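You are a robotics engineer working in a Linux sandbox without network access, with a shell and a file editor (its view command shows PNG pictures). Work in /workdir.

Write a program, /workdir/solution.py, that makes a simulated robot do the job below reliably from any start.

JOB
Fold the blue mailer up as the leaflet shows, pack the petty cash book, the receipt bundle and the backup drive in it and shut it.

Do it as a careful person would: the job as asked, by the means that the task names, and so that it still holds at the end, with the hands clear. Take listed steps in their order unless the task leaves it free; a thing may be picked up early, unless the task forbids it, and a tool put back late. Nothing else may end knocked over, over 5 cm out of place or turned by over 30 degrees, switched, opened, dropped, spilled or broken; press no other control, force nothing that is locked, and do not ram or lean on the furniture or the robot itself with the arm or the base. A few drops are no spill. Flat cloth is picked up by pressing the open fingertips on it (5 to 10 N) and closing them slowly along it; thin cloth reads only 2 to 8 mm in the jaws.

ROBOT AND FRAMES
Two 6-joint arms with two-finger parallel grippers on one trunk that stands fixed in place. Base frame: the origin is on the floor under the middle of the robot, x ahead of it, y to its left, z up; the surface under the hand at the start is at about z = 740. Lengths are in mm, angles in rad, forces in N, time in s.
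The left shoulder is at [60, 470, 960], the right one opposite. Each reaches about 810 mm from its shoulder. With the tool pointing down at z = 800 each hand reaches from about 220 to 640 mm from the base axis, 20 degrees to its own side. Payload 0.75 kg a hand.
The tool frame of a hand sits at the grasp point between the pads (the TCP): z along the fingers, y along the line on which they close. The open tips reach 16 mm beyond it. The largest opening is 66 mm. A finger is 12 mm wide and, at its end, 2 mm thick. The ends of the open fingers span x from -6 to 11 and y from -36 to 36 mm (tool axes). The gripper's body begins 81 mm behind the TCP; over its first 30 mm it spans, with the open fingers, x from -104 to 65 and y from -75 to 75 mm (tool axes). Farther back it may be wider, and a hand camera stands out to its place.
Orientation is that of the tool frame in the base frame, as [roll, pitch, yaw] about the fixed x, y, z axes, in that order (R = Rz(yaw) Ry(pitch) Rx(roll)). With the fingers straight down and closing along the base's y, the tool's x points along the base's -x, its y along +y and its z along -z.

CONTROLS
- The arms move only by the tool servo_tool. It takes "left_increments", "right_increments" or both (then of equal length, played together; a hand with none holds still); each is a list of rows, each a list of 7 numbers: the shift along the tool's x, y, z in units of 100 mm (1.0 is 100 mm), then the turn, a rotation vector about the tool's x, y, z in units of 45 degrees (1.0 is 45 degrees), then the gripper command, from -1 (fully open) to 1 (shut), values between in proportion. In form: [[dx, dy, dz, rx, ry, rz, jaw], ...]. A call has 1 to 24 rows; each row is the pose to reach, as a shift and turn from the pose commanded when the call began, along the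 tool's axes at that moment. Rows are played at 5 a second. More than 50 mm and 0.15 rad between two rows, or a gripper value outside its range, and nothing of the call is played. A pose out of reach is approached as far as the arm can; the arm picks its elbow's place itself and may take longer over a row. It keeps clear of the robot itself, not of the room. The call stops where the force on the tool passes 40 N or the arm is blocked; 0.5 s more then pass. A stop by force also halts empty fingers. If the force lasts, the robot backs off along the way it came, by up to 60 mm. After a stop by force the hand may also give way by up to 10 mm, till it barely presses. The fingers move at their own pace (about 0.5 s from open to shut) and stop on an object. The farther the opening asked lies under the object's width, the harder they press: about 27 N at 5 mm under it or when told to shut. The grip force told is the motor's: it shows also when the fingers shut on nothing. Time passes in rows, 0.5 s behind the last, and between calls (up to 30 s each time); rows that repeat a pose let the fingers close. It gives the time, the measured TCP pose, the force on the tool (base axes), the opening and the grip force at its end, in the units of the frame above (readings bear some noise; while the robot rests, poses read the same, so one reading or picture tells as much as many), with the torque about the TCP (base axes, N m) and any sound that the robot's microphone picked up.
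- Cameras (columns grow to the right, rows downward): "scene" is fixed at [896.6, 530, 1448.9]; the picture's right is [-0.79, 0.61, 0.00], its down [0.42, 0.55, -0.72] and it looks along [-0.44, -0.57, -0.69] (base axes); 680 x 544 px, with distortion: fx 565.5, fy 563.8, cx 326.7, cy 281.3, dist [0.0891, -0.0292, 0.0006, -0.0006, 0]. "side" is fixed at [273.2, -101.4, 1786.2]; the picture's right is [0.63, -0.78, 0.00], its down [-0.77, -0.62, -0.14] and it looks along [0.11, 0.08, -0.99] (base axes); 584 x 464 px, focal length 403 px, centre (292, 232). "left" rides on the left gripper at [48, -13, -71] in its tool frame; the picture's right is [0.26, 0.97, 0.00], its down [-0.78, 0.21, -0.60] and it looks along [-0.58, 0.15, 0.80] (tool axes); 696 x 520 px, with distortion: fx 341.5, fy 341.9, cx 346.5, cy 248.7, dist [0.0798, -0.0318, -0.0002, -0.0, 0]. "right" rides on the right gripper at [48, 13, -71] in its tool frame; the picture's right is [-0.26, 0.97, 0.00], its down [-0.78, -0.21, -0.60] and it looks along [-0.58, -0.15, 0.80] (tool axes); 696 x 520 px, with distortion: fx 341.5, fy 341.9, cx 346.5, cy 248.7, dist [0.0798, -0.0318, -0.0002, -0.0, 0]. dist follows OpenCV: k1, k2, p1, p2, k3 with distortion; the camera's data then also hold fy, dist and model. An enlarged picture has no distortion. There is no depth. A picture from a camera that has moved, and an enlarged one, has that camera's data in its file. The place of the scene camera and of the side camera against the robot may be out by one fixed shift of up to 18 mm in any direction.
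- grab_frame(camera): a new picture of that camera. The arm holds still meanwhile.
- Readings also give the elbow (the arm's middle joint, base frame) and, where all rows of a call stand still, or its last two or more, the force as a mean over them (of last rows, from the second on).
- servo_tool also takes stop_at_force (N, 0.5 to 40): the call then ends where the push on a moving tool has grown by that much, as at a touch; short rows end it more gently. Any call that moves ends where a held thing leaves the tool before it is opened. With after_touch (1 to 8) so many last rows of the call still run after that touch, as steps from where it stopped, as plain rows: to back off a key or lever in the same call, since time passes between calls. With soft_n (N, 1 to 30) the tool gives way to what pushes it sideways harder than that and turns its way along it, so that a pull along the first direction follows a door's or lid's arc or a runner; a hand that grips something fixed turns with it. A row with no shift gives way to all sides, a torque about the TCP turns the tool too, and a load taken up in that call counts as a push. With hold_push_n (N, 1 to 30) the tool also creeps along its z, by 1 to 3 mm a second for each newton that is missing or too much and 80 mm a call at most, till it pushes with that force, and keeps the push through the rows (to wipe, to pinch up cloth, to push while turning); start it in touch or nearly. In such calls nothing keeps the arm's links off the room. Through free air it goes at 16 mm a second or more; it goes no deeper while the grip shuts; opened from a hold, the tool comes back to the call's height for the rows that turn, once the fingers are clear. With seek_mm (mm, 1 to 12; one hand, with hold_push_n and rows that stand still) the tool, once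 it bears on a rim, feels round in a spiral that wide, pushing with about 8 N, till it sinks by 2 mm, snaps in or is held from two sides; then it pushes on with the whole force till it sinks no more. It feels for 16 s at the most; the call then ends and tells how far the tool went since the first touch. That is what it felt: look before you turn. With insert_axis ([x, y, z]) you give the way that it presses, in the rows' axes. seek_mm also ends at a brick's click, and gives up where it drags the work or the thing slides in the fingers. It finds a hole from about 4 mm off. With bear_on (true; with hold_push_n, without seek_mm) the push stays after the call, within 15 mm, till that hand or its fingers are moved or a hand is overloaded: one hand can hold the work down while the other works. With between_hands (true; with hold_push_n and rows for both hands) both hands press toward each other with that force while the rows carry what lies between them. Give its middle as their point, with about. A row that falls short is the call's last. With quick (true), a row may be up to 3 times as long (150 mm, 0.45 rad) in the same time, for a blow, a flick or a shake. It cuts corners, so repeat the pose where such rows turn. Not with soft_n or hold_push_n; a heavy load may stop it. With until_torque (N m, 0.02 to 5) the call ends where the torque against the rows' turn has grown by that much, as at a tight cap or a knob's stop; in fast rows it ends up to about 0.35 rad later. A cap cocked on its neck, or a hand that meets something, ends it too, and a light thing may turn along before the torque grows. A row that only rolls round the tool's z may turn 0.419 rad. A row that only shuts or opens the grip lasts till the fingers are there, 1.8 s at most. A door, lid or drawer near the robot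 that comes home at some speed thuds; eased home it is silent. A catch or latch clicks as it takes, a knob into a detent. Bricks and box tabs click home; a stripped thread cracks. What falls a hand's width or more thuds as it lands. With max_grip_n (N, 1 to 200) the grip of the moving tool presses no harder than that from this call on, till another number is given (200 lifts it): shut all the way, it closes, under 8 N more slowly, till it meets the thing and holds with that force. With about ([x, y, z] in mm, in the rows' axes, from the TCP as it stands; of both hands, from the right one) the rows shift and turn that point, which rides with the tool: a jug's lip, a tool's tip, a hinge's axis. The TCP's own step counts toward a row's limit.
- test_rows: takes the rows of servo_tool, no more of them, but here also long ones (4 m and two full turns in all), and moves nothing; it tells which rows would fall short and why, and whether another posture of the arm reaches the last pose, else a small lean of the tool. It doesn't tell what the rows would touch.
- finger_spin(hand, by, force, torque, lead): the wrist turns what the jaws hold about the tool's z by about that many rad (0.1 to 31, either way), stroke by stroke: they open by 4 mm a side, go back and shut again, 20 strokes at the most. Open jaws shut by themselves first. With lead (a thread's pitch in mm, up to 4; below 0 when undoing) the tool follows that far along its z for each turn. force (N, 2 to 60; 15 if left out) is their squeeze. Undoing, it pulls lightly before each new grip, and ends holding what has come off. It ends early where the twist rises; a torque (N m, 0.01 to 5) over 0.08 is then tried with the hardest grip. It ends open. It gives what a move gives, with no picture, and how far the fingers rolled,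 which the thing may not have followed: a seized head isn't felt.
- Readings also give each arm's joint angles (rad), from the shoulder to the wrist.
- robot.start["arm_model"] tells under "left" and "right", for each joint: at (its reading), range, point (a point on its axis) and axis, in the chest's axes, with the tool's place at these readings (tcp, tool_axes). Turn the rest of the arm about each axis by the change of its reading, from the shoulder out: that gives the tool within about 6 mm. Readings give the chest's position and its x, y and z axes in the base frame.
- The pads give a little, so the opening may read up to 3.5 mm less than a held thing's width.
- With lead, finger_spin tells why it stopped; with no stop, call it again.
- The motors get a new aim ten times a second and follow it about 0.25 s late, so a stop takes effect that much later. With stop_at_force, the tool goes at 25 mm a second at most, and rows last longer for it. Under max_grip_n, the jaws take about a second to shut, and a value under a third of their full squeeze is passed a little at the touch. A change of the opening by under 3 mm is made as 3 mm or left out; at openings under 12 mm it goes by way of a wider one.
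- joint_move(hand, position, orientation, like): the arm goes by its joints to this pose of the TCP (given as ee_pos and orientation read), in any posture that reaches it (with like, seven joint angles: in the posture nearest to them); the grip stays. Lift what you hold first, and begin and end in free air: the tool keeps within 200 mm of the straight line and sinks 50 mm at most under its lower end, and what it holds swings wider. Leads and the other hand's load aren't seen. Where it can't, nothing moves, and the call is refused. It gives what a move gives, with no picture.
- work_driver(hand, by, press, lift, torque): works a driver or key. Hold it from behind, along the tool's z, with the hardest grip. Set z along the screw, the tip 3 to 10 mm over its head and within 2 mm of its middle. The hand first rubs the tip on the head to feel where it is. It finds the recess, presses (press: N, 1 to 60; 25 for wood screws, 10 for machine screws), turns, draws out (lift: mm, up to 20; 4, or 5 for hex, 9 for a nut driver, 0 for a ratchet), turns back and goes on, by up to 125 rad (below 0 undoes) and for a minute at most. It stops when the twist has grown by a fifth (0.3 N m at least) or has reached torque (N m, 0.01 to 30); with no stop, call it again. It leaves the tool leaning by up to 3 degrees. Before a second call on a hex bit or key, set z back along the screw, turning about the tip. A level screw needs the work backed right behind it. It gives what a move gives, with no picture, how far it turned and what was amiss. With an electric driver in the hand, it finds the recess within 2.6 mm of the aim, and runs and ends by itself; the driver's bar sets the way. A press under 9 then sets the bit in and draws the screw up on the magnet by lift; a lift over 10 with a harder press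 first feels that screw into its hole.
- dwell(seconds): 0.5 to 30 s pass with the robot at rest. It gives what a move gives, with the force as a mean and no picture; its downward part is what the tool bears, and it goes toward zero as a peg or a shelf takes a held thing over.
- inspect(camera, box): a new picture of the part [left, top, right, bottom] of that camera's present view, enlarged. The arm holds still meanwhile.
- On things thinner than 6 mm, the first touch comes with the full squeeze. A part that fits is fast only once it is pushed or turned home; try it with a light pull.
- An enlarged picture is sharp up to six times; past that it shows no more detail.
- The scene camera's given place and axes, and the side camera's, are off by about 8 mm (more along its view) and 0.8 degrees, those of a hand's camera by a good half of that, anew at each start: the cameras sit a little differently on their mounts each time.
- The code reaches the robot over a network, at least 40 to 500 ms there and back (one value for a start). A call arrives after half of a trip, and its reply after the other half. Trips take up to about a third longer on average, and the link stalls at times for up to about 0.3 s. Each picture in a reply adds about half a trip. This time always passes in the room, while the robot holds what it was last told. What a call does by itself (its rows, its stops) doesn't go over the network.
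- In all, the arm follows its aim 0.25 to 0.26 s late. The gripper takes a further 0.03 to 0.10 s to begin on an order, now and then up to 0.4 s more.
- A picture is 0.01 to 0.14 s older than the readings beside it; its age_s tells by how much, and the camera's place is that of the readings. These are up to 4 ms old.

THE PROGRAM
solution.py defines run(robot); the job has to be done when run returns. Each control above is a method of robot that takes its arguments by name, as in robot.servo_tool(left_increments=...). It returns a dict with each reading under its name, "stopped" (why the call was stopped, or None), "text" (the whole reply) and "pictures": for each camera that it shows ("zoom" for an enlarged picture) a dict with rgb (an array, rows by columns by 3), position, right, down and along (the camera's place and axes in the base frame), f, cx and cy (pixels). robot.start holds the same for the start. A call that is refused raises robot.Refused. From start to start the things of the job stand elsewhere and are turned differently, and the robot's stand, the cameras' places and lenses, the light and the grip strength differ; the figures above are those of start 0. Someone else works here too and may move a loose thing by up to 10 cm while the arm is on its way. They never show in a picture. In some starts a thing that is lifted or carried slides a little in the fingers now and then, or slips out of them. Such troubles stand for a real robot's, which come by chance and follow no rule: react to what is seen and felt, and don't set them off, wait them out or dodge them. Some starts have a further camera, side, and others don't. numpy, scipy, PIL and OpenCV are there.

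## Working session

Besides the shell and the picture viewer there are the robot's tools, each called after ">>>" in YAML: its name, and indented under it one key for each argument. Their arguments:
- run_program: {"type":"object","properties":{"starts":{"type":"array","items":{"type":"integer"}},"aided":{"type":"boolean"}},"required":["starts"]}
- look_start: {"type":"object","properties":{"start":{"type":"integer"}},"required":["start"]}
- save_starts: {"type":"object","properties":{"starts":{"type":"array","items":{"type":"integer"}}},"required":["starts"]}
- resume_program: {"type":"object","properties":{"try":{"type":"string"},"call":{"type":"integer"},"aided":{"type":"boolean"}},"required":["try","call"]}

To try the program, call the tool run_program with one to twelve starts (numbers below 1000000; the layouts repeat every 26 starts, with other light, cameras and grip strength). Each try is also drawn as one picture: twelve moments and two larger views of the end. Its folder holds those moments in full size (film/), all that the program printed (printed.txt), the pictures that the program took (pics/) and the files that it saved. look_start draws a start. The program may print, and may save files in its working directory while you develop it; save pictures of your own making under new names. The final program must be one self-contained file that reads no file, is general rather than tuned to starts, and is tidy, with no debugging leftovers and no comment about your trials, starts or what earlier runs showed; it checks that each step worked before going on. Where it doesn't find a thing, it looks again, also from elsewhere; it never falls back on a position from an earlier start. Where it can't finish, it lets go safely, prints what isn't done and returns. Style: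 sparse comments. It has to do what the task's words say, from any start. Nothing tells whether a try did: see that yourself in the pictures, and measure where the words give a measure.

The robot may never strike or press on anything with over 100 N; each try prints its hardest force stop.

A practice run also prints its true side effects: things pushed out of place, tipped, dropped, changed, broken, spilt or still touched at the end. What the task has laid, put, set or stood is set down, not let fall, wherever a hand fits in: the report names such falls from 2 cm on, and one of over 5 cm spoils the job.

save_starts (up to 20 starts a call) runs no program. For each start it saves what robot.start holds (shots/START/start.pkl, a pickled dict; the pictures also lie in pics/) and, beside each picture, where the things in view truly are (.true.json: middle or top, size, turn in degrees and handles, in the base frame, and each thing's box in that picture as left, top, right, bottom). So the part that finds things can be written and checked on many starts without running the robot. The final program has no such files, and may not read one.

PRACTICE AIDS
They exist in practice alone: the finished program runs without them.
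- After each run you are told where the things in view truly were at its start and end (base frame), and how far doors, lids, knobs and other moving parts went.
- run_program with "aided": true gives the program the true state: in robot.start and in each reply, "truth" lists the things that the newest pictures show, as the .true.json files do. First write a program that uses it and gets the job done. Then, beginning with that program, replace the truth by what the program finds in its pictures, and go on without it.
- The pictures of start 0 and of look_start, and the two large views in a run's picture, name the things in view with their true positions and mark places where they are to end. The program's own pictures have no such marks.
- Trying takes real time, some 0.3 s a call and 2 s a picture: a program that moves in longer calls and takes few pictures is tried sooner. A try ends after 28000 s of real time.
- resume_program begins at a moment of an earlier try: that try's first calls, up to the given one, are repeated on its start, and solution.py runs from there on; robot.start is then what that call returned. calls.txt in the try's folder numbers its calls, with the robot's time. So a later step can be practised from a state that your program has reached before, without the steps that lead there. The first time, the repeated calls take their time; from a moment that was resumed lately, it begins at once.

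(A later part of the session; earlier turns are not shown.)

```bash
cd /workdir; cat src/h_job.py
```

```text
# ---------------------------------------------------------------- the job

FIRST_PLACE, WORK_PLACE = vec(325, 10, 3), vec(405, 0, 0)
LETTER = {1: 'L', -1: 'R'}
SQUEEZES = (2, 3.5, 5, 2, 3.5, 6.5)
# fingertip place, heading, tilt, spin: for looking at the mailer (in its frame) and at the table (in the base frame)
VANTAGE = {'front': ((-47, 285, 190), -80, 25, -80), 'middle': ((50, 285, 190), -100, 25, -100),
           'back': ((133, 285, 190), -80, 25, -80), 'high': ((-86, 201, 287), -52, 37, -52)}
LOOKOUTS = [((255, 430, 990), 0, 0, 0), ((430, 300, 990), 0, 12, 0), ((330, 135, 1000), -90, 8, 0)]
# the leading fingertip's ways round a side flap: v, z, tilt of the tool, gap of the jaws
STAND_UP = [(180, 36, 52, 0), (150, 42, 52, 0), (130, 56, 52, 0), (122, 68, 50, 0), (126, 87, 48, 16), (117, 82.5, 48, 20)]
BREAK_TOP = [(108, 81.5, 47, 26), (101, 78, 45, 32), (96, 71, 40, 36), (94, 63, 34, 38), (93, 54, 26, 36), (95, 45, 22, 36)]
GATHER_CURLED = [(138, 78, 55, 58), (112, 86, 48, 58), (87, 88, 42, 56), (62, 80, 28, 52), (62, 62, 13, 47), (64, 48, 4, 46),
                 (69, 35, 0, 46)]


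def within_reach(s, point, spin=None):
    """A fingertip pose at a point of the base frame, leaning from the shoulder as far as the reach asks."""
    dx, dy = point[:2] - vec(60, 470 * s)
    heading = np.degrees(np.arctan2(dy, dx))
    tilt = np.interp(np.hypot(dx, dy), [525, 620, 700, 750], [6, 23, 40, 55])
    R = attitude(heading, tilt, heading if spin is None else spin)
    return frame(R, point - R @ TIP)


def polar(r, angle, behind=0.0):
    """A point `r` along a panel that stands at `angle`, and `behind` its middle plane: (along the flat, off it)."""
    return vec(r * cosd(angle) + behind * sind(angle), r * sind(angle) - behind * cosd(angle))


def leaned(T, degrees):
    """The pose swung about the jaws' line at the fingertips, which draws the gripper's body back."""
    R = turn(Y, -degrees)
    return T @ frame(R, TIP - R @ TIP)


def leaning(du, dv):
    """Heading and tilt of fingers that go that far along u and v for each mm down."""
    return np.degrees([np.arctan2(dv, du), np.arctan(np.hypot(du, dv))])


def stages(a, b, step):
    return np.linspace(a, b, max(1, int(np.ceil(abs(b - a) / step))) + 1)


class Bench:
    """What is known of the mailer and the things, and the ways of looking, holding and backing off."""

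    def __init__(self, robot):
        self.rig = Rig(robot)
        self.place = None
        self.angles = dict.fromkeys(CREASES, 0.0)
        self.doubts = {}
        self.locked = set()
        self.items = {}
        self.holding = {}
        self.vantage = {}
        self.troubled = False

    # ---- poses in the box's frame, given for the left hand and mirrored for the right

    def ground(self, place=None):
        x, y, yaw = self.place if place is None else place
        return frame(turn(Z, yaw), (x, y, TABLE))

    def at(self, s, point, heading, tilt, spin, finger=0.0):
        """Tool pose with `point` at the fingertips' middle, or `finger` mm from it along the jaws' line."""
        return self.ground() @ hand_pose(s, vec(*point), heading, tilt, spin) @ frame(None, (0, -s * finger, 0))

    def clamp(self, s, panel, angles, point, slant, flipped=False):
        """Tool pose with the jaws across a flap at a point of the flat blank; `slant` turns the fingers toward +u."""
        z, y = vec(sind(slant), -s * cosd(slant), 0), Z * s * (1 if flipped else -1)
        R = np.c_[np.cross(y, z), y, z]
        F = panel_frames(shift(self.ground(), Z * 2.1), {**self.angles, **angles})[panel]
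        return F @ frame(R, vec(point[0], s * point[1], 0) - R @ TIP)

    def near(self, s, spin=-45):
        return self.at(s, (-50, 205, 140), -90, 15, spin)

    def stand_by(self, *sides, vantage='front'):
        self.rig.swing({HAND[s]: [(self.at(s, *VANTAGE[vantage]), OPEN)] for s in sides})
        self.vantage.update(dict.fromkeys(sides, vantage))

    def look_out(self, hands, n=0):
        self.rig.swing({h: [(hand_pose(SIDE[h], *LOOKOUTS[n]), OPEN)] for h in hands})

    # ---- looking

    def expect(self, spread=15, **angles):
        self.angles.update(angles)
        self.doubts.update(dict.fromkeys(angles, spread))

    def views(self):
        frames = panel_frames(on_table(*self.place), self.angles)
        points = np.vstack([apply(frames[name], np.pad(p[3], ((0, 0), (0, 1)))) for name, p in PANELS.items()])
        points = np.vstack([points + d for d in block((-35, 35), (-35, 35), (0, 35))])
        return [self.rig.zoom(c, points) for c in self.rig.fixed] + [self.rig.look(h) for h in HANDS]

    def observe(self):
        """Finds the mailer's place and angles; where that is unclear, the free hands look from elsewhere too."""
        rig, views = self.rig, self.views()
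        state = np.r_[self.place, [self.angles[name] for name in CREASES]]
        spreads = np.r_[3, 3, 1, [0.1 if name in self.locked else self.doubts.get(name, 2 + 2 * (abs(self.angles[name]) > 3))
                                  for name in CREASES]]
        needed = np.r_[40, [4 * (name in self.doubts and name not in ('topL', 'topR', 'tuck')) for name in CREASES]]
        free = [s for s in (1, -1) if s not in self.holding]
        others = [v for v in ('high', 'middle', 'front') if v != self.vantage.get(free[0])]
        for vantage in (*others[:2], None):
            best, found, shown = track(views, state, spreads)
            if found[0] < 0.45 * shown[0]:
                views += [rig.look(c) for c in rig.fixed]
                best, found, shown = track(views, state, spreads, far=True)
                state[:3] = best[:3]
            self.place, clear = best[:3], found >= np.maximum(needed, 0.45 * shown * (needed > 0))
            if clear.all() or not vantage:
                break
            with suppress(Failed):
                self.stand_by(*free, vantage=vantage)
            views += [rig.look(HAND[s]) for s in free]
        if found[0] < 0.3 * shown[0]:
            raise Failed('the mailer was not seen clearly')
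        self.angles.update(zip(CREASES, best[3:]))
        self.doubts = {}

    def locate(self, names):
        """Finds things on the table, from one lookout after the other; gives those that were not found."""
        rig, close, far = self.rig, [], []
        for n in range(len(LOOKOUTS) + 1):
            close += [rig.look(h) for h in HANDS]
            far += [rig.look(c) for c in rig.fixed]
            found = {name: best_of(find_item(name, views, (500, 0), (300, 620)) for views in (close + far, close))
                     for name in names}
            self.items.update({name: place for name, (score, place) in found.items() if score > 0.51})
            names = [name for name in names if found[name][0] < (0.57 if n < len(LOOKOUTS) else 0.51)]
            if not names or n == len(LOOKOUTS):
                return names
            self.look_out(HANDS, n)

    def find(self, *names):
        missing = self.locate(names)
        if missing:
            raise Failed(f'the {missing[0]} was not found')

    # ---- trying and backing off

    def see_to(self, what, done, action, settings):
        """Acts with one setting after the other, until the pictures show that it has worked."""
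        for setting in settings:
            if done():
                return
            try:
                action(setting)
            except Failed as trouble:
                print(f'Trouble with {what}: {trouble}')
                self.recover()
            self.observe()
        if not done():
            raise Failed(f'{what} did not succeed')

    def recover(self):
        self.troubled = True
        self.doubts = {**{name: 20 for name in CREASES if name not in self.locked and abs(self.angles[name]) > 3}, **self.doubts}
        for _ in range(3):
            self.back_off()
            with suppress(Failed):
                return self.stand_by(1, -1)

    def back_off(self):
        """Frees the card and draws the hands back the way that their fingers point."""
        rig = self.rig
        for s in sorted((1, -1), key=lambda s: s in self.holding):
            h = HAND[s]
            with suppress(Failed):
                rig.relax(h)
                gripping = rig.jaw[h] > jaw_for(30) and rig.width(h) > 0.8
                rig.grip(h, jaw_for(rig.width(h) + 30) if gripping else rig.jaw[h])
                if s in self.holding:
                    self.lift_off([h], 20)
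            with suppress(Failed):
                rig.go(h, rig.pose(h) @ frame(None, -65 * Z), step=15)
            with suppress(Failed):
                rig.go(h, shift(rig.pose(h), Z * max(TABLE + 140 - rig.tip(h)[2], 10)), step=20)
        self.holding = {}

    # ---- pressing and dragging

    def press_on(self, poses, force):
        """Sets shut fingertips down from just above and bears on what lies under them."""
        self.rig.move({h: [shift(T, Z * 13)] for h, T in poses.items()})
        self.rig.move({h: [T] for h, T in poses.items()}, step=3)
        self.rig.press({h: -force * Z for h in poses})

    def lift_off(self, hands, height):
        rig = self.rig
        rig.relax(*hands)
        rig.move({h: [shift(rig.goal[h], Z * z) for z in (4, 12, height)] for h in hands}, step=25)

    def drag(self, paths, force, step):
        self.rig.swing({h: [(shift(path[0], Z * 70), SHUT)] for h, path in paths.items()})
        self.press_on({h: path[0] for h, path in paths.items()}, force)
        self.rig.move({h: path[1:] for h, path in paths.items()}, step=step)
        self.lift_off(list(paths), 70)

    def hold(self, s, point, angles, force):
        """One fingertip holds the blank down while the other hand works."""
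        if self.holding.get(s) != point:
            self.let_go()
            h, T = HAND[s], self.at(s, (*point, 1), *angles)
            self.rig.swing({h: [(self.near(s, np.clip(angles[2], -150, 60)), SHUT), shift(T, Z * 95)]})
            self.holding[s] = point
            self.press_on({h: T}, force)
            self.observe()

    def let_go(self, vantage='front'):
        for s in list(self.holding):
            self.lift_off([HAND[s]], 110)
            self.stand_by(s, vantage=vantage)
            del self.holding[s]


class Job(Bench):

    def get_ready(self):
        self.place = calibrate(self.rig)
        self.clear_table()

    def clear_table(self):
        """Slides the three things aside, within easy reach and out of the blank's way."""
        self.find(*THINGS)
        spots = {}
        for s in (1, -1):
            names = sorted((n for n in THINGS if s * (self.items[n][1] - self.place[1]) > 0), key=lambda n: self.items[n][0])
            for name, x in zip(names, (285, 435, 560)[len(names) == 1:]):
                spots[name] = s, vec(x, np.clip(0.75 * self.place[1] + 470 * s, -480, 480))
        for _ in range(8):
            paths, names = {}, []
            for name, (s, spot) in spots.items():
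                here = self.items[name][:2]
                if HAND[s] not in paths and np.linalg.norm(here - spot) > 35:
                    via = spot + (20, -120 * s) if here[0] > 480 and s * (spot[1] - here[1]) > 150 else (here + spot) / 2
                    points = np.vstack([np.linspace(here, via, 4), np.linspace(via, spot, 4)[1:]])
                    paths[HAND[s]] = [within_reach(s, vec(*p, TABLE + THICK - 1)) for p in points]
                    names.append(name)
            if not paths:
                return
            try:
                self.drag(paths, 4, 12)
            except Failed as trouble:
                print(f'Trouble with sliding things aside: {trouble}')
                self.back_off()
            self.look_out(paths)
            self.find(*THINGS)
        raise Failed('the things could not be slid aside')

    def shift_blank(self, target, limits, point, spin):
        def slide(_):
            self.let_go()
            places = np.linspace(self.place, target + np.clip(target - self.place, (-3, -7, -3), (3, 7, 3)), 5)
            self.drag({HAND[s]: [within_reach(s, apply(self.ground(p), (point[0], s * point[1], 1)), p[2] + s * spin)
                                 for p in places] for s in (1, -1)}, 7, 7)
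            self.place = target
            self.stand_by(1, -1)
        self.see_to('sliding the blank into place', lambda: np.linalg.norm((self.place - target) / limits) < 1, slide, range(5))

    def keep_in_place(self):
        """Slides the mailer back by its flat side flaps where it has wandered; more exactly after trouble."""
        if max(self.angles['outerL'], self.angles['outerR']) < 8:
            self.shift_blank(WORK_PLACE, (11, 15, 4) if self.troubled else (16, 24, 6.5), (-15, 160), -140)
        self.troubled = False

    # ---- getting a flap off the table

    def pry(self, s, u, root, length, end, squeeze, travel=66):
        """Lifts a flap by a light pressure on its edge, so that its crease keeps it off the table."""
        def tip(r, z):
            return self.at(s, (u, root + r + 6, z), -90, 7, 0, 33)
        rig, h = self.rig, HAND[s]
        inward = -1.15 * s * (squeeze - 2) * self.ground()[:3, 1]
        rig.swing({h: [(tip(length, 75), OPEN)]})
        rig.go(h, tip(length, 10))
        rig.settle(h, tries=2)
        rig.go(h, tip(length, -2), step=2)
        table = rig.pose(h)[2, 3] - tip(length, 0)[2, 3]
        rig.relax(h, lift=0.1)
        rig.grip(h, SHUT, 2)
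        rig.go(h, tip(length, table - 2), step=2)
        rig.press({h: inward - 6 * Z}, rows=1)
        if squeeze > 2:
            rig.grip(h, SHUT, squeeze)
        self.note('squeezed', h)
        rig.load[h], rig.jaw[h] = inward, jaw_for(rig.width(h) - travel)
        rig.go(h, *[tip(*(polar(length, a) + (0, table))) for a in stages(0, end, 7)], step=3)
        self.note('pried', h)
        rig.wait(4)
        rig.grip(h, OPEN)
        rig.load[h] = np.zeros(3)
        rig.go(h, shift(rig.goal[h], Z * 30))

    def catch(self, h, T, angle):
        """Slides the lower open finger under a flap that stands at `angle` and shuts the jaws on it."""
        rig, above = self.rig, shift(T, Z * np.clip(60 * sind(angle) - 10, 0, 6))
        outside = shift(above, -45 * unit(T[:3, 2] * (1, 1, 0)))
        rig.swing({h: [(shift(outside, Z * 70), OPEN)]})
        rig.go(h, outside, step=20)
        rig.settle(h, tries=3)
        rig.go(h, above, step=6)
        rig.go(h, (above, jaw_for(45)), (T, jaw_for(16)))
        rig.grip(h, SHUT)
        self.note('caught', h)
        if rig.width(h) < 0.8:
            raise Failed('the jaws missed the flap')

    def slip_off(self, *hands):
        rig = self.rig
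        rig.move({h: [(rig.goal[h], jaw_for(34))] * 2 + [rig.goal[h] @ frame(None, -70 * Z)] for h in hands}, step=20)

    # ---- front and back walls

    def pry_wing(self, squeeze):
        self.hold(-1, (185, 45), (-50, 22, -60), 22)
        self.pry(1, 208, 97, 60.5, 36 if self.angles['wingL'] < 6 else 44, squeeze)
        self.expect(wingL=max(self.angles['wingL'], 12))
< truncated lines 325-541 >
...   rig, h, fresh = self.rig, HAND[s], sum(self.side_angles(s)[1:]) < 65
        way = np.add(STAND_UP, (0, higher, 0, 0)) if fresh else GATHER_CURLED
        rig.swing({h: self.jaws(s, np.add(way[0], (49, 60, 0, 0)))})
        rig.go(h, *self.jaws(s, way[0]), step=15)
        rig.go(h, *self.jaws(s, *way[1:]), step=6)
        if fresh:  # only a push just above the wall's narrow top bends both of its creases
            rig.settle(h, tries=3)
            self.note('stood up', h)
            for pose in self.jaws(s, *np.add(BREAK_TOP, (0, higher, 0, 0))):
                rig.go(h, pose, step=4)
            rig.wait(3)
            self.note('top held', h)
            rig.go(h, *self.jaws(s, (77, 53, 16, 46), (64, 54, 8, 60), (60, 52, 4, 62), (68, 36, 0, 55)), step=6)

    def roll_side(self, s, higher):
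        """Curls the flap, pinches it and rocks its tabs into their slots."""
        rig, h, names = self.rig, HAND[s], [name + LETTER[s] for name in ('outer', 'top', 'inner')]
        self.hold_floor(-s)
        self.doubts.update(dict.fromkeys(names, 50))
        self.curl_side(s, higher)
        rig.go(h, *self.jaws(s, (77, 22, -2, 47), (80, 7, -2, 44)), step=6)
        self.angles.update(dict.fromkeys(names, 90))
        self.note('roll', h)
        rig.go(h, *self.jaws(s, (81, 9, -3, 36), (83, 12, -3, 31), (102, 12, -3, 0), (104, 13, 0, 0), *[(105, 15, 2, 0)] * 2), step=3)
        self.note('pinched', h)
        for tilt, outward, down in ((-8, 3, 10), (-13, 6, 15), (-13, 9, 23)):
            if rig.clicks < 2:
                rig.press({h: s * outward * self.ground()[:3, 1] - down * Z}, rows=2)
                rig.go(h, *self.jaws(s, *[(100.5, 14 + tilt / 4, tilt, 5.5 - tilt)] * 3, shut=True), step=3)
                self.note('rocked', h)
        rig.press({h: -6 * Z}, rows=2)  # with no load at all the hand would lift the box
        rig.grip(h, jaw_for(rig.width(h) + 16))
        rig.load[h] = np.zeros(3)
        rig.go(h, *self.jaws(s, (88, 20, 0, 34), (88, 100, 0, 34)), step=15)
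        self.stand_by(s)

    def lay_on_wall(self, s, v, force):
        """Lays both open fingers across a side wall's top, with their tips at `v`, and bears on it."""
        rig, h, T = self.rig, HAND[s], self.at(s, (0, v, 76), -90, 70, -90)
        rig.swing({h: [(self.at(s, (0, v + 25, 126), -90, 70, -90), OPEN)]})
        rig.go(h, shift(T, Z * 13))
        rig.settle(h, tries=3)
        self.press_on({h: T}, force)

    def press_side(self, s):
        self.hold_floor(-s)
        self.lay_on_wall(s, 97, 24)
        self.note('pressed', HAND[s])
        self.lift_off([HAND[s]], 60)
        self.expect(50, **{name + LETTER[s]: 90 for name in ('outer', 'top', 'inner')})
        self.stand_by(s)

    def raise_side(self, s, again):
        self.keep_in_place()
        self.fold_ears([s])
        self.hold_floor(-s)
        with suppress(Failed):
            self.see_to('squaring the walls', lambda: min(self.angles['front'], self.angles['back']) > 86 or again,
                        self.square_walls, [s])
        self.see_to('flattening a wing', lambda: self.angles['wing' + LETTER[s]] < 7,
                    lambda end: self.turn_wings([s], end, -2), (-18, -24, -30))
        self.see_to('raising an outer wall', lambda: self.side_angles(s)[0] > 33, lambda end: self.raise_outer(s, end),
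                    (78, 82, 86))
        self.mark('raised' + LETTER[s])

    def fold_side(self, s):
        def standing():
            outer, top, inner = self.side_angles(s)
            return outer > 80 and top + inner > 160

        def attempt(n):
            if not standing():
                rig.clicks = 0
                self.raise_side(s, n)
            if rig.clicks < 2:
                self.roll_side(s, 2.5 * min(n, 2))
                self.observe()
            if standing():
                self.press_side(s)
                pressed.append(n)
        rig, pressed = self.rig, []
        self.see_to('rolling a side wall in', lambda: pressed and standing() and rig.clicks >= 2, attempt, range(5))
        self.locked |= {name + LETTER[s] for name in ('earF', 'earB', 'outer', 'top', 'inner')}
        if {'outerL', 'outerR'} <= self.locked:
            self.locked |= {'front', 'back'}
        self.angles.update(dict.fromkeys(self.locked, 90.0))

    # ---- packing

    def take(self, name, s):
        """Grips a thing across its width and lifts it a little; gives the pose in which it was gripped."""
        def grasp(z, spin=None):
            x, y, yaw = self.items[name]
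            return hand_pose(s, vec(x, s * y, TABLE + z), 0, 0, wrap((s * yaw if spin is None else spin) + 45, 180) - 45)
        rig, h, looks = self.rig, HAND[s], [(0, None)]
        for spin, back in ((None, 30), (None, 130), (130, 130), (45, 130), (-40, 130)):  # a lamp's glare hides it from some sides
            with suppress(Failed):
                rig.swing({h: [(grasp(115, spin) @ frame(None, back * X), OPEN)]})
                looks.append(find_item(name, [rig.look(h)], self.items[name][:2], (30, 30)))
            if looks[-1][0] >= 0.5:
                break
        score, place = best_of(looks)
        if score < 0.42:
            raise Failed(f'the {name} is not where it was')
        self.items[name] = place
        rig.swing({h: [grasp(60)]})
        rig.go(h, grasp(28))
        rig.settle(h)
        rig.go(h, grasp(4), step=6)
        rig.grip(h, SHUT, 20)
        self.note('gripped', h)
        if not self.carries(h):
            rig.grip(h, OPEN)
            raise Failed(f'the jaws missed the {name}')
        rig.go(h, grasp(30), step=10)
        return grasp(4)

    def carries(self, h):
        return 45 < self.rig.width(h) < 61

    def put_in(self, name, again):
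        """Lays a thing on those in the box; tells whether it is in there."""
        def over(z, v=12):
            return self.at(s, (np.interp(z, [40, 62], [-9, -22]), v, z), 0, 0, -90)
        if again and self.in_box(name):
            return True
        s = 1 if self.items[name][1] > self.place[1] else -1
        rig, h, floor = self.rig, HAND[s], CARD + THINGS.index(name) * THICK + 4
        origin = self.take(name, s)
        try:
            rig.swing({h: [over(30, 260), over(100, 200)]})
            if not self.carries(h):
                raise Failed(f'the {name} slipped')
            rig.go(h, over(100), over(62), over(floor + 14), step=22)
            rig.settle(h, within=2, tries=1)
            rig.go(h, over(floor - 2), step=4)
        except Failed:
            if self.carries(h):
                rig.go(h, shift(rig.pose(h), Z * (TABLE + 110 - rig.tip(h)[2])))
                rig.swing({h: [over(110, 260), shift(origin, Z * 30)]})
                rig.go(h, origin, step=6)
            rig.grip(h, OPEN)
            raise
        self.note('set', h)
        set_down = self.carries(h)
        rig.grip(h, jaw_for(64))
        rig.go(h, over(max(floor + 14, 40)), over(62), over(100), over(115, 150), step=22)
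        self.stand_by(s)
        return set_down

    def in_box(self, name):
        """Looks for a thing that has moved or slipped: on the table, and then among those in the box."""
        if not self.locate([name]):
            return np.all(np.abs(apply(inv(self.ground()), (*self.items[name][:2], TABLE))[:2]) < (HALF_U, HALF_V))
        top = TABLE + CARD + THICK * (THINGS.index(name) + 1)
        if find_item(name, [self.rig.look(c) for c in (*self.rig.fixed, *HANDS)], self.place[:2], (45, 75), top)[0] < 0.33:
            raise Failed(f'the {name} was not found')
        return True

    def pack(self, name):
        results = [False]
        self.let_go()
        self.see_to(f'packing the {name}', lambda: results[-1], lambda n: results.append(self.put_in(name, n)), range(5))

    # ---- the lid

    def turn_wings(self, sides, end, rest):
        """Clamps lid wings, holds them at `end` until the creases have set, and lets go at `rest`."""
        def grip(s, a):
            return self.clamp(s, 'wing' + LETTER[s], {'wing' + LETTER[s]: a}, (220, 137), -53)
        rig, hands = self.rig, [HAND[s] for s in sides]
        if any(s in self.holding for s in sides):
            self.let_go()
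        begin = {s: self.angles['wing' + LETTER[s]] for s in sides}
        rig.swing({HAND[s]: [(shift(self.near(s), Z * 60), jaw_for(50)), grip(s, begin[s]) @ frame(None, -70 * Z)] for s in sides})
        rig.move({HAND[s]: [grip(s, begin[s]), (grip(s, begin[s]), SHUT), grip(s, begin[s])] for s in sides}, step=15)
        self.note('wings', *hands)
        count = len(stages(begin[sides[0]], end, 9))
        rig.move({HAND[s]: [grip(s, a) for a in np.linspace(begin[s], end, count)] for s in sides}, step=12)
        rig.wait(4)
        self.note('wings held', *hands)
        rig.move({HAND[s]: [grip(s, a) for a in stages(end, rest, 12)] for s in sides}, step=15)
        self.slip_off(*hands)
        self.expect(**{'wing' + LETTER[s]: rest for s in sides})
        self.stand_by(*sides)

    def crease_wings(self, end):
        """Pinches each wing against the lid."""
        def jaws(s, a, out=0):
            v, u = polar(45, a, 2)
            gap = (u + 2) / 0.95 + np.interp(a, [50, 90, 110], [16, 4, 0]) if a > 50 else 54
            return self.at(s, (lid[0] - u, 97 + v + out, lid[2]), -108, 65, -108, -gap / 2), jaw_for(gap)
        rig, sides = self.rig, (1, -1)
        lid = apply(panel_frames(frame(None, Z * 2.1), self.angles)['lid'], (214, 0, 0))
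        begin = min(self.angles['wingL'], self.angles['wingR'], 85) - 12
        rig.swing({HAND[s]: [jaws(s, begin, 70)] for s in sides})
        rig.move({HAND[s]: [jaws(s, begin, 10)] for s in sides})
        rig.move({HAND[s]: [jaws(s, a) for a in stages(begin, end, 12)] for s in sides}, step=5)
        rig.wait(6)
        self.note('wings pinched', *HANDS)
        rig.move({HAND[s]: [jaws(s, a) for a in stages(end, 80, 20)] + [jaws(s, 80, 100)] for s in sides}, step=12)
        self.expect(wingL=93, wingR=93)
        self.stand_by(1, -1, vantage='high')

    def fold_wings(self):
        def short(enough):
            return [s for s in (1, -1) if self.angles['wing' + LETTER[s]] < enough]
        self.see_to('turning the wings', lambda: not short(38), lambda _: self.turn_wings(short(38), 92, 54), range(3))
        self.mark('wings0')
        self.see_to('folding the wings', lambda: not short(86), self.crease_wings, (157, 162, 166))

    def hold_wall(self):
        """The right hand holds the box by its side wall: short of the wing's way, yet not on the wall's round shoulder."""
        rig, aim = self.rig, 104.7
        for n in range(4):
            if self.holding:
                _, v, z = apply(inv(self.ground()), rig.tip('right')) * (1, -1, 1)
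                if n == 3 or (abs(v - 104.2) < 2.3 and z > 72):
                    return
                aim -= np.clip(v - 104.2, -3, 3) * 0.6 * (n > 0)
                rig.relax('right')
                rig.go('right', *[shift(rig.goal['right'], (0, -y, z)) for y, z in ((2, 5), (10, 14), (20, 45))], step=10)
            self.holding[-1] = (0, aim)
            self.lay_on_wall(-1, aim, 13)
            self.observe()

    def fold_tuck(self, end):
        def grip(a):
            return self.clamp(1, 'tuck', {'lid': self.angles['lid'] - min(self.lid_angle(), 0), 'tuck': a}, (310, 50), -60)
        self.hold_wall()
        rig, begin = self.rig, self.angles['tuck']
        rig.swing({'left': [(shift(self.near(1), Z * 170), OPEN), grip(begin) @ frame(None, -60 * Z)]})
        rig.go('left', grip(begin), (grip(begin), SHUT), grip(begin), step=15)
        self.note('tuck gripped', 'left')
        rig.go('left', *[grip(a) for a in stages(begin, end, 9)], step=12)
        rig.wait(4)
        self.note('tuck held', *HANDS)
        rig.go('left', *[grip(a) for a in stages(end, 0.58 * end, 12)], step=15)
        self.slip_off('left')
        self.expect(tuck=0.58 * end)
        self.stand_by(1, vantage='high')

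    def lid_angle(self):
        return self.angles['back'] + self.angles['lid'] - 90

    def shut_lid(self, force):
        """One finger steers the tuck flap in behind the front wall while the other presses the lid down."""
        def astride(lid, tuck, above=0):
            z, u = polar(LID, lid) + polar(40, lid + tuck, 1.4)
            lean = np.interp(lid, [30, 65], [0, 22])
            gap = np.clip((40 * sind(tuck) + 1.4) / cosd(lid - lean), np.interp(lid, [20, 45], [64, 44]), 64)
            angles = leaning(np.tan(np.radians(lean)), np.interp(lid, [0, 45], [-0.8, -0.1]))
            return self.at(1, (66.5 - u, 5, 70.2 + z + above), *angles, -90, -gap / 2), jaw_for(gap)

        def on_lid(lid, r=100, lean=0, above=0):
            z, u = polar(r, lid, 1.4)
            return self.at(1, (66.5 - u, 5, 70.2 + z + above), *leaning(np.tan(np.radians(lean)), -0.1), -90, 33), OPEN
        rig = self.rig
        self.hold_wall()
        lid, tuck = self.lid_angle(), self.angles['tuck']
        if lid < 66:
            over, jaw = astride(lid, tuck, 45)
            rig.swing({'left': [(shift(over, Y * 130), jaw), over]})
            rig.go('left', astride(lid, tuck, 12))
            way = [(lid + t * (55 - lid), np.interp(t, [0, 0.55, 0.82, 1], [tuck + 4, max(tuck + 4, 76), 92, 112]))
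                   for t in np.linspace(0, 1, 12)]
            rig.go('left', *[astride(*p) for p in way], step=6)
            rig.settle('left', tries=1)
            self.note('tuck over', *HANDS)
            rig.go('left', astride(60, 113), astride(65, 113), astride(70, 110), step=3)
            self.note('tuck in', *HANDS)
            rig.go('left', on_lid(70, 86, 14), step=4)
            lid = 71
        else:
            rig.swing({'left': [on_lid(lid, above=60)]})
            rig.go('left', on_lid(lid, above=12))
        rig.go('left', *[on_lid(a) for a in stages(lid, 91, 5)], step=4)
        self.note('down', *HANDS)
        rig.press({'left': -force * Z})
        rig.wait(5)
        self.note('pressed', 'left')
        self.lift_off(['left'], 80)
        self.expect(30, lid=55, tuck=75)  # taken for sprung open, until the pictures show it shut
        self.stand_by(1, vantage='high')
        self.let_go('high')

    def close(self):
        self.see_to('folding the tuck flap', lambda: self.angles['tuck'] > 45, self.fold_tuck, (100, 108, 115))
        self.mark('tuck')
        self.see_to('shutting the lid', lambda: self.lid_angle() > 86, self.shut_lid, (12, 16, 20, 20))

    def steps(self):
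        return [('making room', self.get_ready), ('raising the front and back walls', self.raise_walls),
                ('folding the ears in', self.fold_ears), ('rolling the right side in', lambda: self.fold_side(-1)),
                ('rolling the left side in', lambda: self.fold_side(1)),
                *[(f'packing the {name}', lambda name=name: self.pack(name)) for name in THINGS],
                ('folding the wings', self.fold_wings), ('shutting the lid', self.close)]
```

```bash
cd /workdir; sed -n 322,545p src/h_job.py
```

```text
        self.hold(-1, (185, 45), (-50, 22, -60), 22)
        self.pry(1, 208, 97, 60.5, 36 if self.angles['wingL'] < 6 else 44, squeeze)
        self.expect(wingL=max(self.angles['wingL'], 12))
        self.stand_by(1, vantage='back')

    def start_back_wall(self, enough):
        def grip(wall, wing):
            return self.clamp(1, 'wingL', {'back': wall, 'lid': 0, 'wingL': wing}, (185, 135), slant, flipped=True)
        rig, begin = self.rig, self.angles['back'] * (self.angles['back'] > 8)
        if not begin:
            self.shift_blank(FIRST_PLACE, (11, 18, 7.5), (100, 135), -15)
        self.see_to('lifting a wing', lambda: self.angles['wingL'] > enough or begin, self.pry_wing, (5, 3.5, 6.5, 2, 5))
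        self.hold(-1, (-28, 65), (-35, 13, -90), 20)
        for slant in (-15, -11, -7, -3):
            if rig.reaches('left', shift(grip(begin, 44), vec(12, 45, 70))):
                break
        rig.swing({'left': [self.at(1, (170, 210, 120), -100, 25, -100)]})
        self.catch('left', grip(begin, 44), self.angles['wingL'] + begin)
        rig.go('left', *[grip(a, 44 - 0.35 * a) for a in stages(begin, 112, 8)], step=10)
        rig.wait(5)
        self.note('top', 'left')
        rig.go('left', *[grip(a, 5) for a in stages(112, 68, 8)], step=14)
        self.slip_off('left')
        self.expect(back=52, wingL=16)
        self.stand_by(1)
        self.let_go()

    def hold_middle(self):
        self.hold(-1, (24, 40), (-90, 22, 100), 24)

    def pry_ear(self, squeeze):
        self.keep_in_place()
        self.hold_middle()
        self.pry(1, -96, 105, 62.5, 45, squeeze)
        self.expect(earFL=20)
        self.stand_by(1)

    def start_front_wall(self, enough):
        def grip(wall, ear):
            return self.clamp(1, 'earFL', {'front': wall, 'earFL': ear}, (-103, 143), 15)
        begin = self.angles['front'] * (self.angles['front'] > 8)
        self.see_to('lifting an ear', lambda: self.angles['earFL'] > enough or begin, self.pry_ear, SQUEEZES)
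        self.hold_middle()
        self.catch('left', grip(begin, 44), self.angles['earFL'] + begin)
        self.rig.go('left', *[grip(a, 44 + 0.18 * a) for a in stages(begin, 64, 8)], step=10)
        self.rig.wait(4)
        self.note('top', 'left')
        self.rig.go('left', grip(52, 48), grip(42, 42), step=14)
        self.slip_off('left')
        self.expect(front=35, earFL=32)
        self.stand_by(1)

    def flatten_ear(self, end):
        def tip(a, above=3):
            F = panel_frames(frame(None, Z * 2.1), {**self.angles, 'earFL': a})['earFL']
            return self.at(1, apply(F, (-104, 153, above)), -90, 12, -20)
        rig = self.rig
        self.hold_middle()
        rig.swing({'left': [(shift(tip(40), Z * 70), SHUT)]})
        rig.go('left', tip(self.angles['earFL'], 14), tip(end), step=8)
        rig.wait(4)
        self.note('flat', 'left')
        rig.go('left', shift(tip(10), Z * 70), step=20)
        self.expect(earFL=8, front=self.angles['front'] - 7)
        self.stand_by(1)

    def crease_front_wall(self, end):
        def tip(a):
            lean, below = np.interp(a, [14, 45, 100, 150], [6, 12, 5, 0]), np.interp(a, [14, 60], [14, 11])
            r, z = polar(68.7, a, 1.4) - (below * np.tan(np.radians(lean + 4)) + np.interp(a, [25, 60], [4, 0]), below)
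            if a > 70:
                r, z = polar(57, a, 2)
            return self.at(1, (-66.5 - r, 38, z + 2), *leaning(*np.tan(np.radians([lean, -15]))), 90, 33)
        rig = self.rig
        self.keep_in_place()
        self.hold_middle()
        rig.press({'right': -13 * Z}, rows=2)  # an ear may lever the floor up on its way over the side flap
        begin = min(self.angles['front'], 75)
        outside = shift(tip(begin), -11 * self.ground()[:3, 0])
        rig.swing({'left': [(self.near(1, 30), OPEN), shift(outside, Z * 60)]})
        rig.go('left', outside, step=15)
        rig.go('left', *[tip(a) for a in stages(begin, end, 14)], step=7)
        rig.settle('left', tries=1)
        rig.wait(5)
        self.note('front held', 'left')
        rig.go('left', *[tip(a) for a in stages(end, 76, 20)], shift(tip(76), Z * 60), step=15)
        self.expect(front=88, earFL=-22, earFR=-22)
        rig.swing({'left': [self.near(1)]})
        self.stand_by(1, vantage='middle')

    def push_back_wall(self, s, end, seconds):
        def rod(a, v=84):
            behind, *angles = (np.interp(a, [100, 150], ends) for ends in ((6, 2.5), (-100, -135), (65, 36), (-100, -90)))
            u, z = polar(76, a, behind)
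            return self.at(s, (66.5 + u, v, z + 2), *angles)
        rig, h, begin = self.rig, HAND[s], np.interp(self.angles['back'], [0, 55, 70, 80], [-8, 47, 54, 64])
        rig.swing({h: [(self.at(s, (20, 250, 140), -100, 40, -100), SHUT), shift(rod(begin, 220), Z * 50)]})
        rig.go(h, rod(begin, 190), rod(begin, 120))
        rig.go(h, rod(begin), *[rod(a) for a in stages(begin, end, 11)[1:]], step=7)
        if seconds:
            rig.settle(h, tries=2)
            rig.wait(seconds)
        self.note('back held', h)
        rig.go(h, *[rod(a) for a in stages(end, 74, 15)], rod(74, 215), step=15)
        self.expect(back=88)
        self.stand_by(s)

    def crease_back_wall(self, end):
        self.keep_in_place()
        self.hold(-1, (-20, 160), (-90, 40, -120), 20)
        self.push_back_wall(1, end, 5)
        self.expect(earBL=-20, earBR=-20, wingL=18)

    def raise_walls(self):
        angles = self.angles
        self.observe()
        self.see_to('lifting the back wall', lambda: angles['back'] > 38, self.start_back_wall, (7.5, 11, 11, 7.5))
        self.shift_blank(WORK_PLACE, (11, 15, 5), (-10, 140), -75)
        self.mark('pose2')
        self.see_to('lifting the front wall', lambda: angles['front'] > 22, self.start_front_wall, (12, 18, 18, 12))
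        self.see_to('flattening an ear', lambda: angles['earFL'] < 16, self.flatten_ear, (-12, -16, -20))
        self.mark('frontstart')
        self.see_to('folding the front wall', lambda: angles['front'] > 84, self.crease_front_wall, (155, 157, 160, 165))
        self.mark('front')
        self.see_to('folding the back wall', lambda: angles['back'] > 85, self.crease_back_wall, (156, 160, 164, 168))

    # ---- ears and side walls

    def hold_floor(self, s):
        self.hold(s, (-12, 55), (-90, 10, -180), 20)

    def crease_ear(self, s, k, end):
        """Pushes a front (k = -1) or back (k = 1) ear round into the box."""
        def tip(a):
            v, u = polar(52, a, 5)
            if k < 0:
                angles = np.interp(a, [-20, 15, 35, 80], [-84, -76, -76, -88]), 47, np.interp(a, [-20, 15], [-80, -60])
            else:
                angles = np.interp(a, [0, 55, 105, 143], [-110, -88, -88, -75]), 54, np.interp(a, [105, 143], [0, 10])
            return self.at(s, (k * (66.5 - u), 105 + v, 25), *angles)
        rig, h, name = self.rig, HAND[s], 'ear' + 'FB'[k > 0] + LETTER[s]
        self.keep_in_place()
        self.hold_floor(-s)
        ear = min(self.angles[name], 70)
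        begin = ear - (20 + 0.7 * max(88 - self.angles['back'], 0) if k > 0 else 26)
        entry = tip(begin)
        if k < 0 and ear < 25:  # from the front, so that the finger's flank passes the ear's end
            u, v, _ = apply(panel_frames(np.eye(4), self.angles)[name], (-110, s * 167.5, 0))
            entry, begin = self.at(s, (u - 28, s * v - 14, 25), -87, 47, -85), ear + 12
        outside = entry @ frame(None, (-45 if k > 0 else -25) * Z)
        rig.swing({h: [(shift(outside, Z * 60), SHUT)]})
        rig.go(h, outside, entry)
        rig.go(h, *[tip(a) for a in stages(begin, end, 15)], step=7)
        rig.settle(h, tries=1)
        rig.wait(5)
        self.note(name + ' held', h)
        rig.go(h, *[tip(a) for a in stages(end, 70, 20)], tip(70) @ frame(None, -70 * Z), step=15)
        self.expect(**{name: 86})
        self.stand_by(s)

    def fold_ears(self, sides=(1, -1)):
        for s in sides:
            for k in (-1, 1):
                self.see_to('folding an ear', lambda: self.angles['ear' + 'FB'[k > 0] + LETTER[s]] > 78,
                            lambda end: self.crease_ear(s, k, end), (148, 155, 160))

    def square_walls(self, s):
        """Nudges both walls upright: where they lean out, the ears stand too high for the side wall to roll over."""
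        def tip(u, z=58):
            return self.at(s, (u, 50, z), -90, 10, 0)
        rig, h = self.rig, HAND[s]
        self.hold_floor(-s)
        self.push_back_wall(s, 91, 0)
        rig.swing({h: [(tip(-102, 105), SHUT)]})
        rig.go(h, tip(-102))
        rig.go(h, tip(-88), tip(-73), step=5)
        self.note('front nudged', h)
        rig.go(h, tip(-98), tip(-98, 105), step=15)
        self.expect(6, front=88)
        self.stand_by(s)

    def side_angles(self, s):
        return [self.angles[name + LETTER[s]] for name in ('outer', 'top', 'inner')]

    def pry_side(self, s, squeeze):
        self.hold_floor(-s)
        self.pry(s, -12, 184.2, 67.3, 55, squeeze, 6)  # an inner crease bent further would later give way alone
        self.expect(20, **{'top' + LETTER[s]: 12, 'inner' + LETTER[s]: 12})
        self.stand_by(s)

    def side_lean(self, s):
        return 16 - np.clip(0.55 * s * self.place[2], 0, 4.5)  # keeps the wrist from passing straight

    def raise_outer(self, s, end):
        """Clamps the lifted end of a side flap and draws the outer wall up by it."""
        def grip(a):
            bend = np.interp(a, [0, 75], [22, 13])
            return self.clamp(s, 'inner' + k, {'outer' + k: a, 'top' + k: bend, 'inner' + k: bend}, (-22, 222), self.side_lean(s))
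        rig, h, k = self.rig, HAND[s], LETTER[s]
        self.see_to('lifting a side flap', lambda: sum(self.side_angles(s)) > 15, lambda force: self.pry_side(s, force), SQUEEZES)
        self.mark('pried' + k)
        self.hold_floor(-s)
        angles = self.side_angles(s)
        begin = angles[0] * (angles[0] > 8)
        self.catch(h, grip(begin), sum(angles))
        self.expect(30, **{'outer' + k: 44, 'top' + k: 17, 'inner' + k: 17})
        rig.go(h, *[grip(a) for a in stages(begin, end, 8)], step=10)
        rig.wait(4)
        self.note('outer held', *HANDS)
        rig.go(h, *[grip(a) for a in stages(end, 46, 10)], step=14)
        self.slip_off(h)
        self.stand_by(s)

    def jaws(self, s, *way, shut=False):
        return [(leaned(self.at(s, (-22, v, z), -90, tilt, 0, -gap / 2), self.side_lean(s)), SHUT if shut else jaw_for(gap))
                for v, z, tilt, gap in way]

    def curl_side(self, s, higher):
        """The leading fingertip curls the side flap over the ears, until it hangs between the jaws."""
        rig, h, fresh = self.rig, HAND[s], sum(self.side_angles(s)[1:]) < 65
        way = np.add(STAND_UP, (0, higher, 0, 0)) if fresh else GATHER_CURLED
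        rig.swing({h: self.jaws(s, np.add(way[0], (49, 60, 0, 0)))})
        rig.go(h, *self.jaws(s, way[0]), step=15)
        rig.go(h, *self.jaws(s, *way[1:]), step=6)
```

```bash
cd /workdir; cat devjob.py; cat e21.py; cat e25.py; cat src/z_run.py; wc runs/069_start{66,93,104}/trace.txt
```

```text
import json, traceback, time
LOCALS=json.load(open('/workdir/locals.json'))
class DevJob(Job):
    gauge=np.zeros(3); helped=0; heard=0
    def fresh(s,since):
        return {k:t for k,t in s.rig.robot.truth.items() if t['n']>=since}
    def true_state(s,since):
        spy=s.rig.robot; tr=s.fresh(since); ang=dict(s.angles); ang.update({spy.NAMES[k]:t['now'] for k,t in tr.items() if 'now' in t})
        if 'blue mailer' not in spy.truth: return s.place,ang,[]
        b=spy.truth['blue mailer']; p0=vec(*b['centre'][:2],wrap(b['yaw']+90)); A,B=[np.zeros(2)],[p0[:2]]
        F=panel_frames(np.eye(4),ang)
        for k,t in tr.items():
            if k in spy.NAMES and PANELS[spy.NAMES[k]][0]=='floor': A.append(apply(F[spy.NAMES[k]],(*LOCALS[k+':pivot'],0))[:2]); B.append(t['pivot'][:2])
            elif k in spy.NAMES and abs(ang[spy.NAMES[k]])<3 and abs(ang[PANELS[spy.NAMES[k]][0]])<3 and k[-4:] in('wall',' top'): A.append(apply(F[spy.NAMES[k]],(*LOCALS[k+':centre'],0))[:2]); B.append(t['centre'][:2])
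        A,B=np.array(A),np.array(B,float)
        x=least_squares(lambda x:np.r_[(A@turn(Z,x[2])[:2,:2].T+x[:2]-B).ravel(),x[2]-p0[2]],p0).x
        return x,ang,[spy.NAMES[k] for k in tr if k in spy.NAMES]
    def say(s,tag,place,ang,hands=(),known=(),extra=''):
        rig=s.rig; spy=rig.robot; b=spy.truth.get('blue mailer',{})
        o=f"{rig.now['time']:.0f} {tag} [{place[0]:.0f} {place[1]:.0f} {place[2]:.1f}]"+(f" TILT{b['tilt']}" if b.get('tilt') else '')+' '
        last=s.__dict__.setdefault('said',dict.fromkeys(CREASES,0)); new={k:v for k,v in ang.items() if abs(v-last[k])>2.5 and k in known}
        o+=' '.join(f'{k}={v:.0f}' for k,v in new.items()); last.update(new)
        for h in hands: o+=f" |{h[0]} p{apply(inv(s.ground()),rig.tip(h)).round().astype(int)} m{rig.miss(h).round().astype(int)} F{rig.force(h).round().astype(int)} w{rig.width(h):.0f}"
        for l in spy.log[min(s.heard,len(spy.log)):]:
            for t in re.findall('heard:.*',l[2]['text']): o+=' ~'+t[:60]
            if l[2].get('stopped'): o+=' ^'+l[2]['stopped'][11:70]
        s.heard=len(spy.log); s.log(o+extra)
    def log(s,o):
        with open('trace.txt','a') as f: print(o,file=f)
    def snap(s,tag,kind,act):
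        rig=s.rig; spy=rig.robot; n=len(spy.log); before=(s.place.copy(),dict(s.angles)); doubts=dict(s.doubts); out=err=None
        try: out=act()
        except Failed as e: err=e
        place,ang,known=s.true_state(n+spy.base)
        spy.obs.append(dict(kind=kind,tag=tag,calls=(n,len(spy.log)),place=place,angles=dict(ang),known=known,gauge=s.gauge,believed=before,doubts=doubts,locked=set(s.locked),
            found=(s.place.copy(),dict(s.angles)),error=dict(rig.error),fixed={c:v.pose for c,v in rig.fixed.items()},goal=dict(rig.goal),truth=s.fresh(n+spy.base),items=dict(s.items)))
        return place,ang,known,out,err,sum(l[0] in('grab_frame','inspect') for l in spy.log[n:])
    def observe(s):
        place,ang,known,_,err,pics=s.snap('obs','observe',lambda:Job.observe(s)); x=f' #{len(s.rig.robot.obs)-1}'+(f' pics{pics}' if pics>4 else '')
        if known:
            e={k:s.angles[k]-ang[k] for k in known if k not in s.locked}
            for k in 'LR':
                if 'inner'+k in e and 'top'+k in e: e['inner'+k]+=e['top'+k]
                else: e.pop('inner'+k,0)
                e.pop('top'+k,0)
            d=s.place-place-s.gauge
            x+=''.join(f' e.{k}{v:+.0f}' for k,v in e.items() if abs(v)>(2.4 if k in('front','back','lid') else 4))
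            if np.any(np.abs(d)>(2.5,2.5,0.8)): x+=f' e.place{d.round(1)}'
            gross=[k for k,v in e.items() if abs(v)>12 and not(k[:4]in('wing','tuck') and ang['lid']>60)]
            if err or gross or np.any(np.abs(d)>(8,8,3)):
                x+=f' VISERR {err or ""}'; s.helped+=1
        else: place,ang,known=s.place,s.angles,CREASES
        s.say('obs',place,ang,(),known,x)
        if err: raise err
    def note(s,tag,*hands):
        place,ang,known,*_=s.snap(tag,'note',s.views); s.say('  '+tag,place,ang,hands,known,f' #{len(s.rig.robot.obs)-1}')
    def item_errors(s,names):
        tr=s.rig.robot.truth
        return ' '.join(f"{k[0]}{np.round(s.items[k]).astype(int) if k in s.items else None}"+(f"e{np.round([*(s.items[k][:2]-s.gauge[:2]-tr[k]['centre'][:2]),wrap(s.items[k][2]-tr[k]['yaw']-90,180)]).astype(int)} z{tr[k]['centre'][2]:.0f} t{tr[k]['tilt']}" if k in s.items and k in tr else '') for k in names)
    def locate(s,names):
        *_,missing,err,pics=s.snap('items','items',lambda:Job.locate(s,names))
        s.log(f"{s.rig.now['time']:.0f} items #{len(s.rig.robot.obs)-1} pics{pics} {s.item_errors(names)} {missing or ''}")
        if err: raise err
        tr=s.rig.robot.truth
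        for k in names:
            if k in tr and (k in missing or np.abs(s.items[k][:2]-tr[k]['centre'][:2]).max()>25) and tr[k]['centre'][2]<750:
                s.log('VISERR '+k); s.helped+=1
        return missing
    def take(s,name,side):
        try: return Job.take(s,name,side)
        finally: s.log('    took '+s.item_errors([name]))
    def clear_table(s):
        rig=s.rig
        if s.noside: rig.fixed.pop('side',None)
        place,*_=s.snap('cal','note',s.views); s.gauge=s.place-place; s.log(f"{rig.now['time']:.0f} cal {s.place} gauge {s.gauge} cams {list(rig.fixed)} of {list(rig.robot.start['pictures'])}"); s.mark('cal')
        Job.clear_table(s)
    def see_to(s,what,done,action,settings):
        def act(x):
            s.log(f'> {what} {x}')
            try: action(x)
            except Failed as e:
                s.log(f"TROUBLE {what} {str(e)[:150]} {' '.join(f'{f.name}:{f.lineno}' for f in traceback.extract_tb(e.__traceback__)[1:4])}"); s.note('trouble',*HANDS); s.troubles=getattr(s,'troubles',0)+1
                if s.troubles>6: raise TimeoutError('too many troubles')
                raise
            if s.rig.now['time']>s.limit: raise TimeoutError('too long')
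        Job.see_to(s,what,done,act,settings)
    def mark(s,name):
        spy=s.rig.robot; n=len(spy.log)-1+spy.base
        d={k:v for k,v in s.rig.__dict__.items() if k not in('robot','now','fixed')}
        fx={c:{k:(a if k not in('rgb','blue','hidden','signs') else None) for k,a in v.__dict__.items()} for c,v in s.rig.fixed.items()}
        pickle.dump((n,d,fx,{k:v for k,v in s.__dict__.items() if k!='rig'},spy.truth),open(f'ck_{name}.pkl','wb')); s.log(f'MARK {name} call {n}')
    @classmethod
    def resume(cls,spy,path):
        n,d,fx,j,tr=pickle.load(open('/workdir/runs/'+path,'rb')); spy.base=n; spy.truth={**tr,**spy.truth}
        rig=Rig.__new__(Rig); rig.__dict__.update(d); rig.robot=spy; rig.now=spy.start if 'left_ee_pos' in spy.start else spy.dwell(seconds=0.5); rig.fixed={}
        for c,v in fx.items(): rig.fixed[c]=View.__new__(View); rig.fixed[c].__dict__.update(v)
        job=cls.__new__(cls); job.__dict__.update(j); job.heard=0; job.rig=rig; return job
    limit=1650; noside=False
    def play(s,first=0,last=9):
        for i,(name,step) in list(enumerate(s.steps()))[first:last+1]:
            s.log(f'== {i} {name}')
            try: step()
            except Exception as e:
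                tb=[f'{f.name}:{f.lineno}' for f in traceback.extract_tb(e.__traceback__)][1:]
                o=f"FAIL {name} t={s.rig.now['time']:.0f} {type(e).__name__} {str(e)[:200]} {' '.join(tb[-5:])}"; s.log(o); print(o)
                s.note('failed',*HANDS); s.back_off(); return
            s.mark(str(i))
        o=f"DONE t={s.rig.now['time']:.0f} helped {s.helped}"; s.log(o); print(o)
def experiment(robot):
    job=DevJob(robot); job.noside=int(robot.start['left_ee_pos'][0]*10)%3==0; job.play()
def experiment(robot):
    job=DevJob.resume(robot,'064_start68/ck_priedL.pkl'); job.limit=3000; robot.base=503
    rig=job.rig; rig.sync('left'); rig.adrift.add('left'); rig.jaw['left']=OPEN; job.angles.update(outerL=0,topL=0,innerL=0); job.place=vec(395,8,.8)+job.gauge; rig.clicks=0
    job.observe(); job.pry_side(1,3.5); job.observe(); job.play(4,9)


def run(robot):
    job = Job(robot)
    steps = job.steps()
    for n, (_, step) in enumerate(steps):
        try:
            step()
        except Failed as trouble:
            job.back_off()
            print(f'Stopped: {trouble}. Not done: ' + ', '.join(what for what, _ in steps[n:]) + '.')
            return
    print('The mailer is folded, packed and shut.')
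  170  2129  9680 runs/069_start66/trace.txt
  154  2023  9390 runs/069_start93/trace.txt
  195  2444 11586 runs/069_start104/trace.txt
  519  6596 30656 total
```

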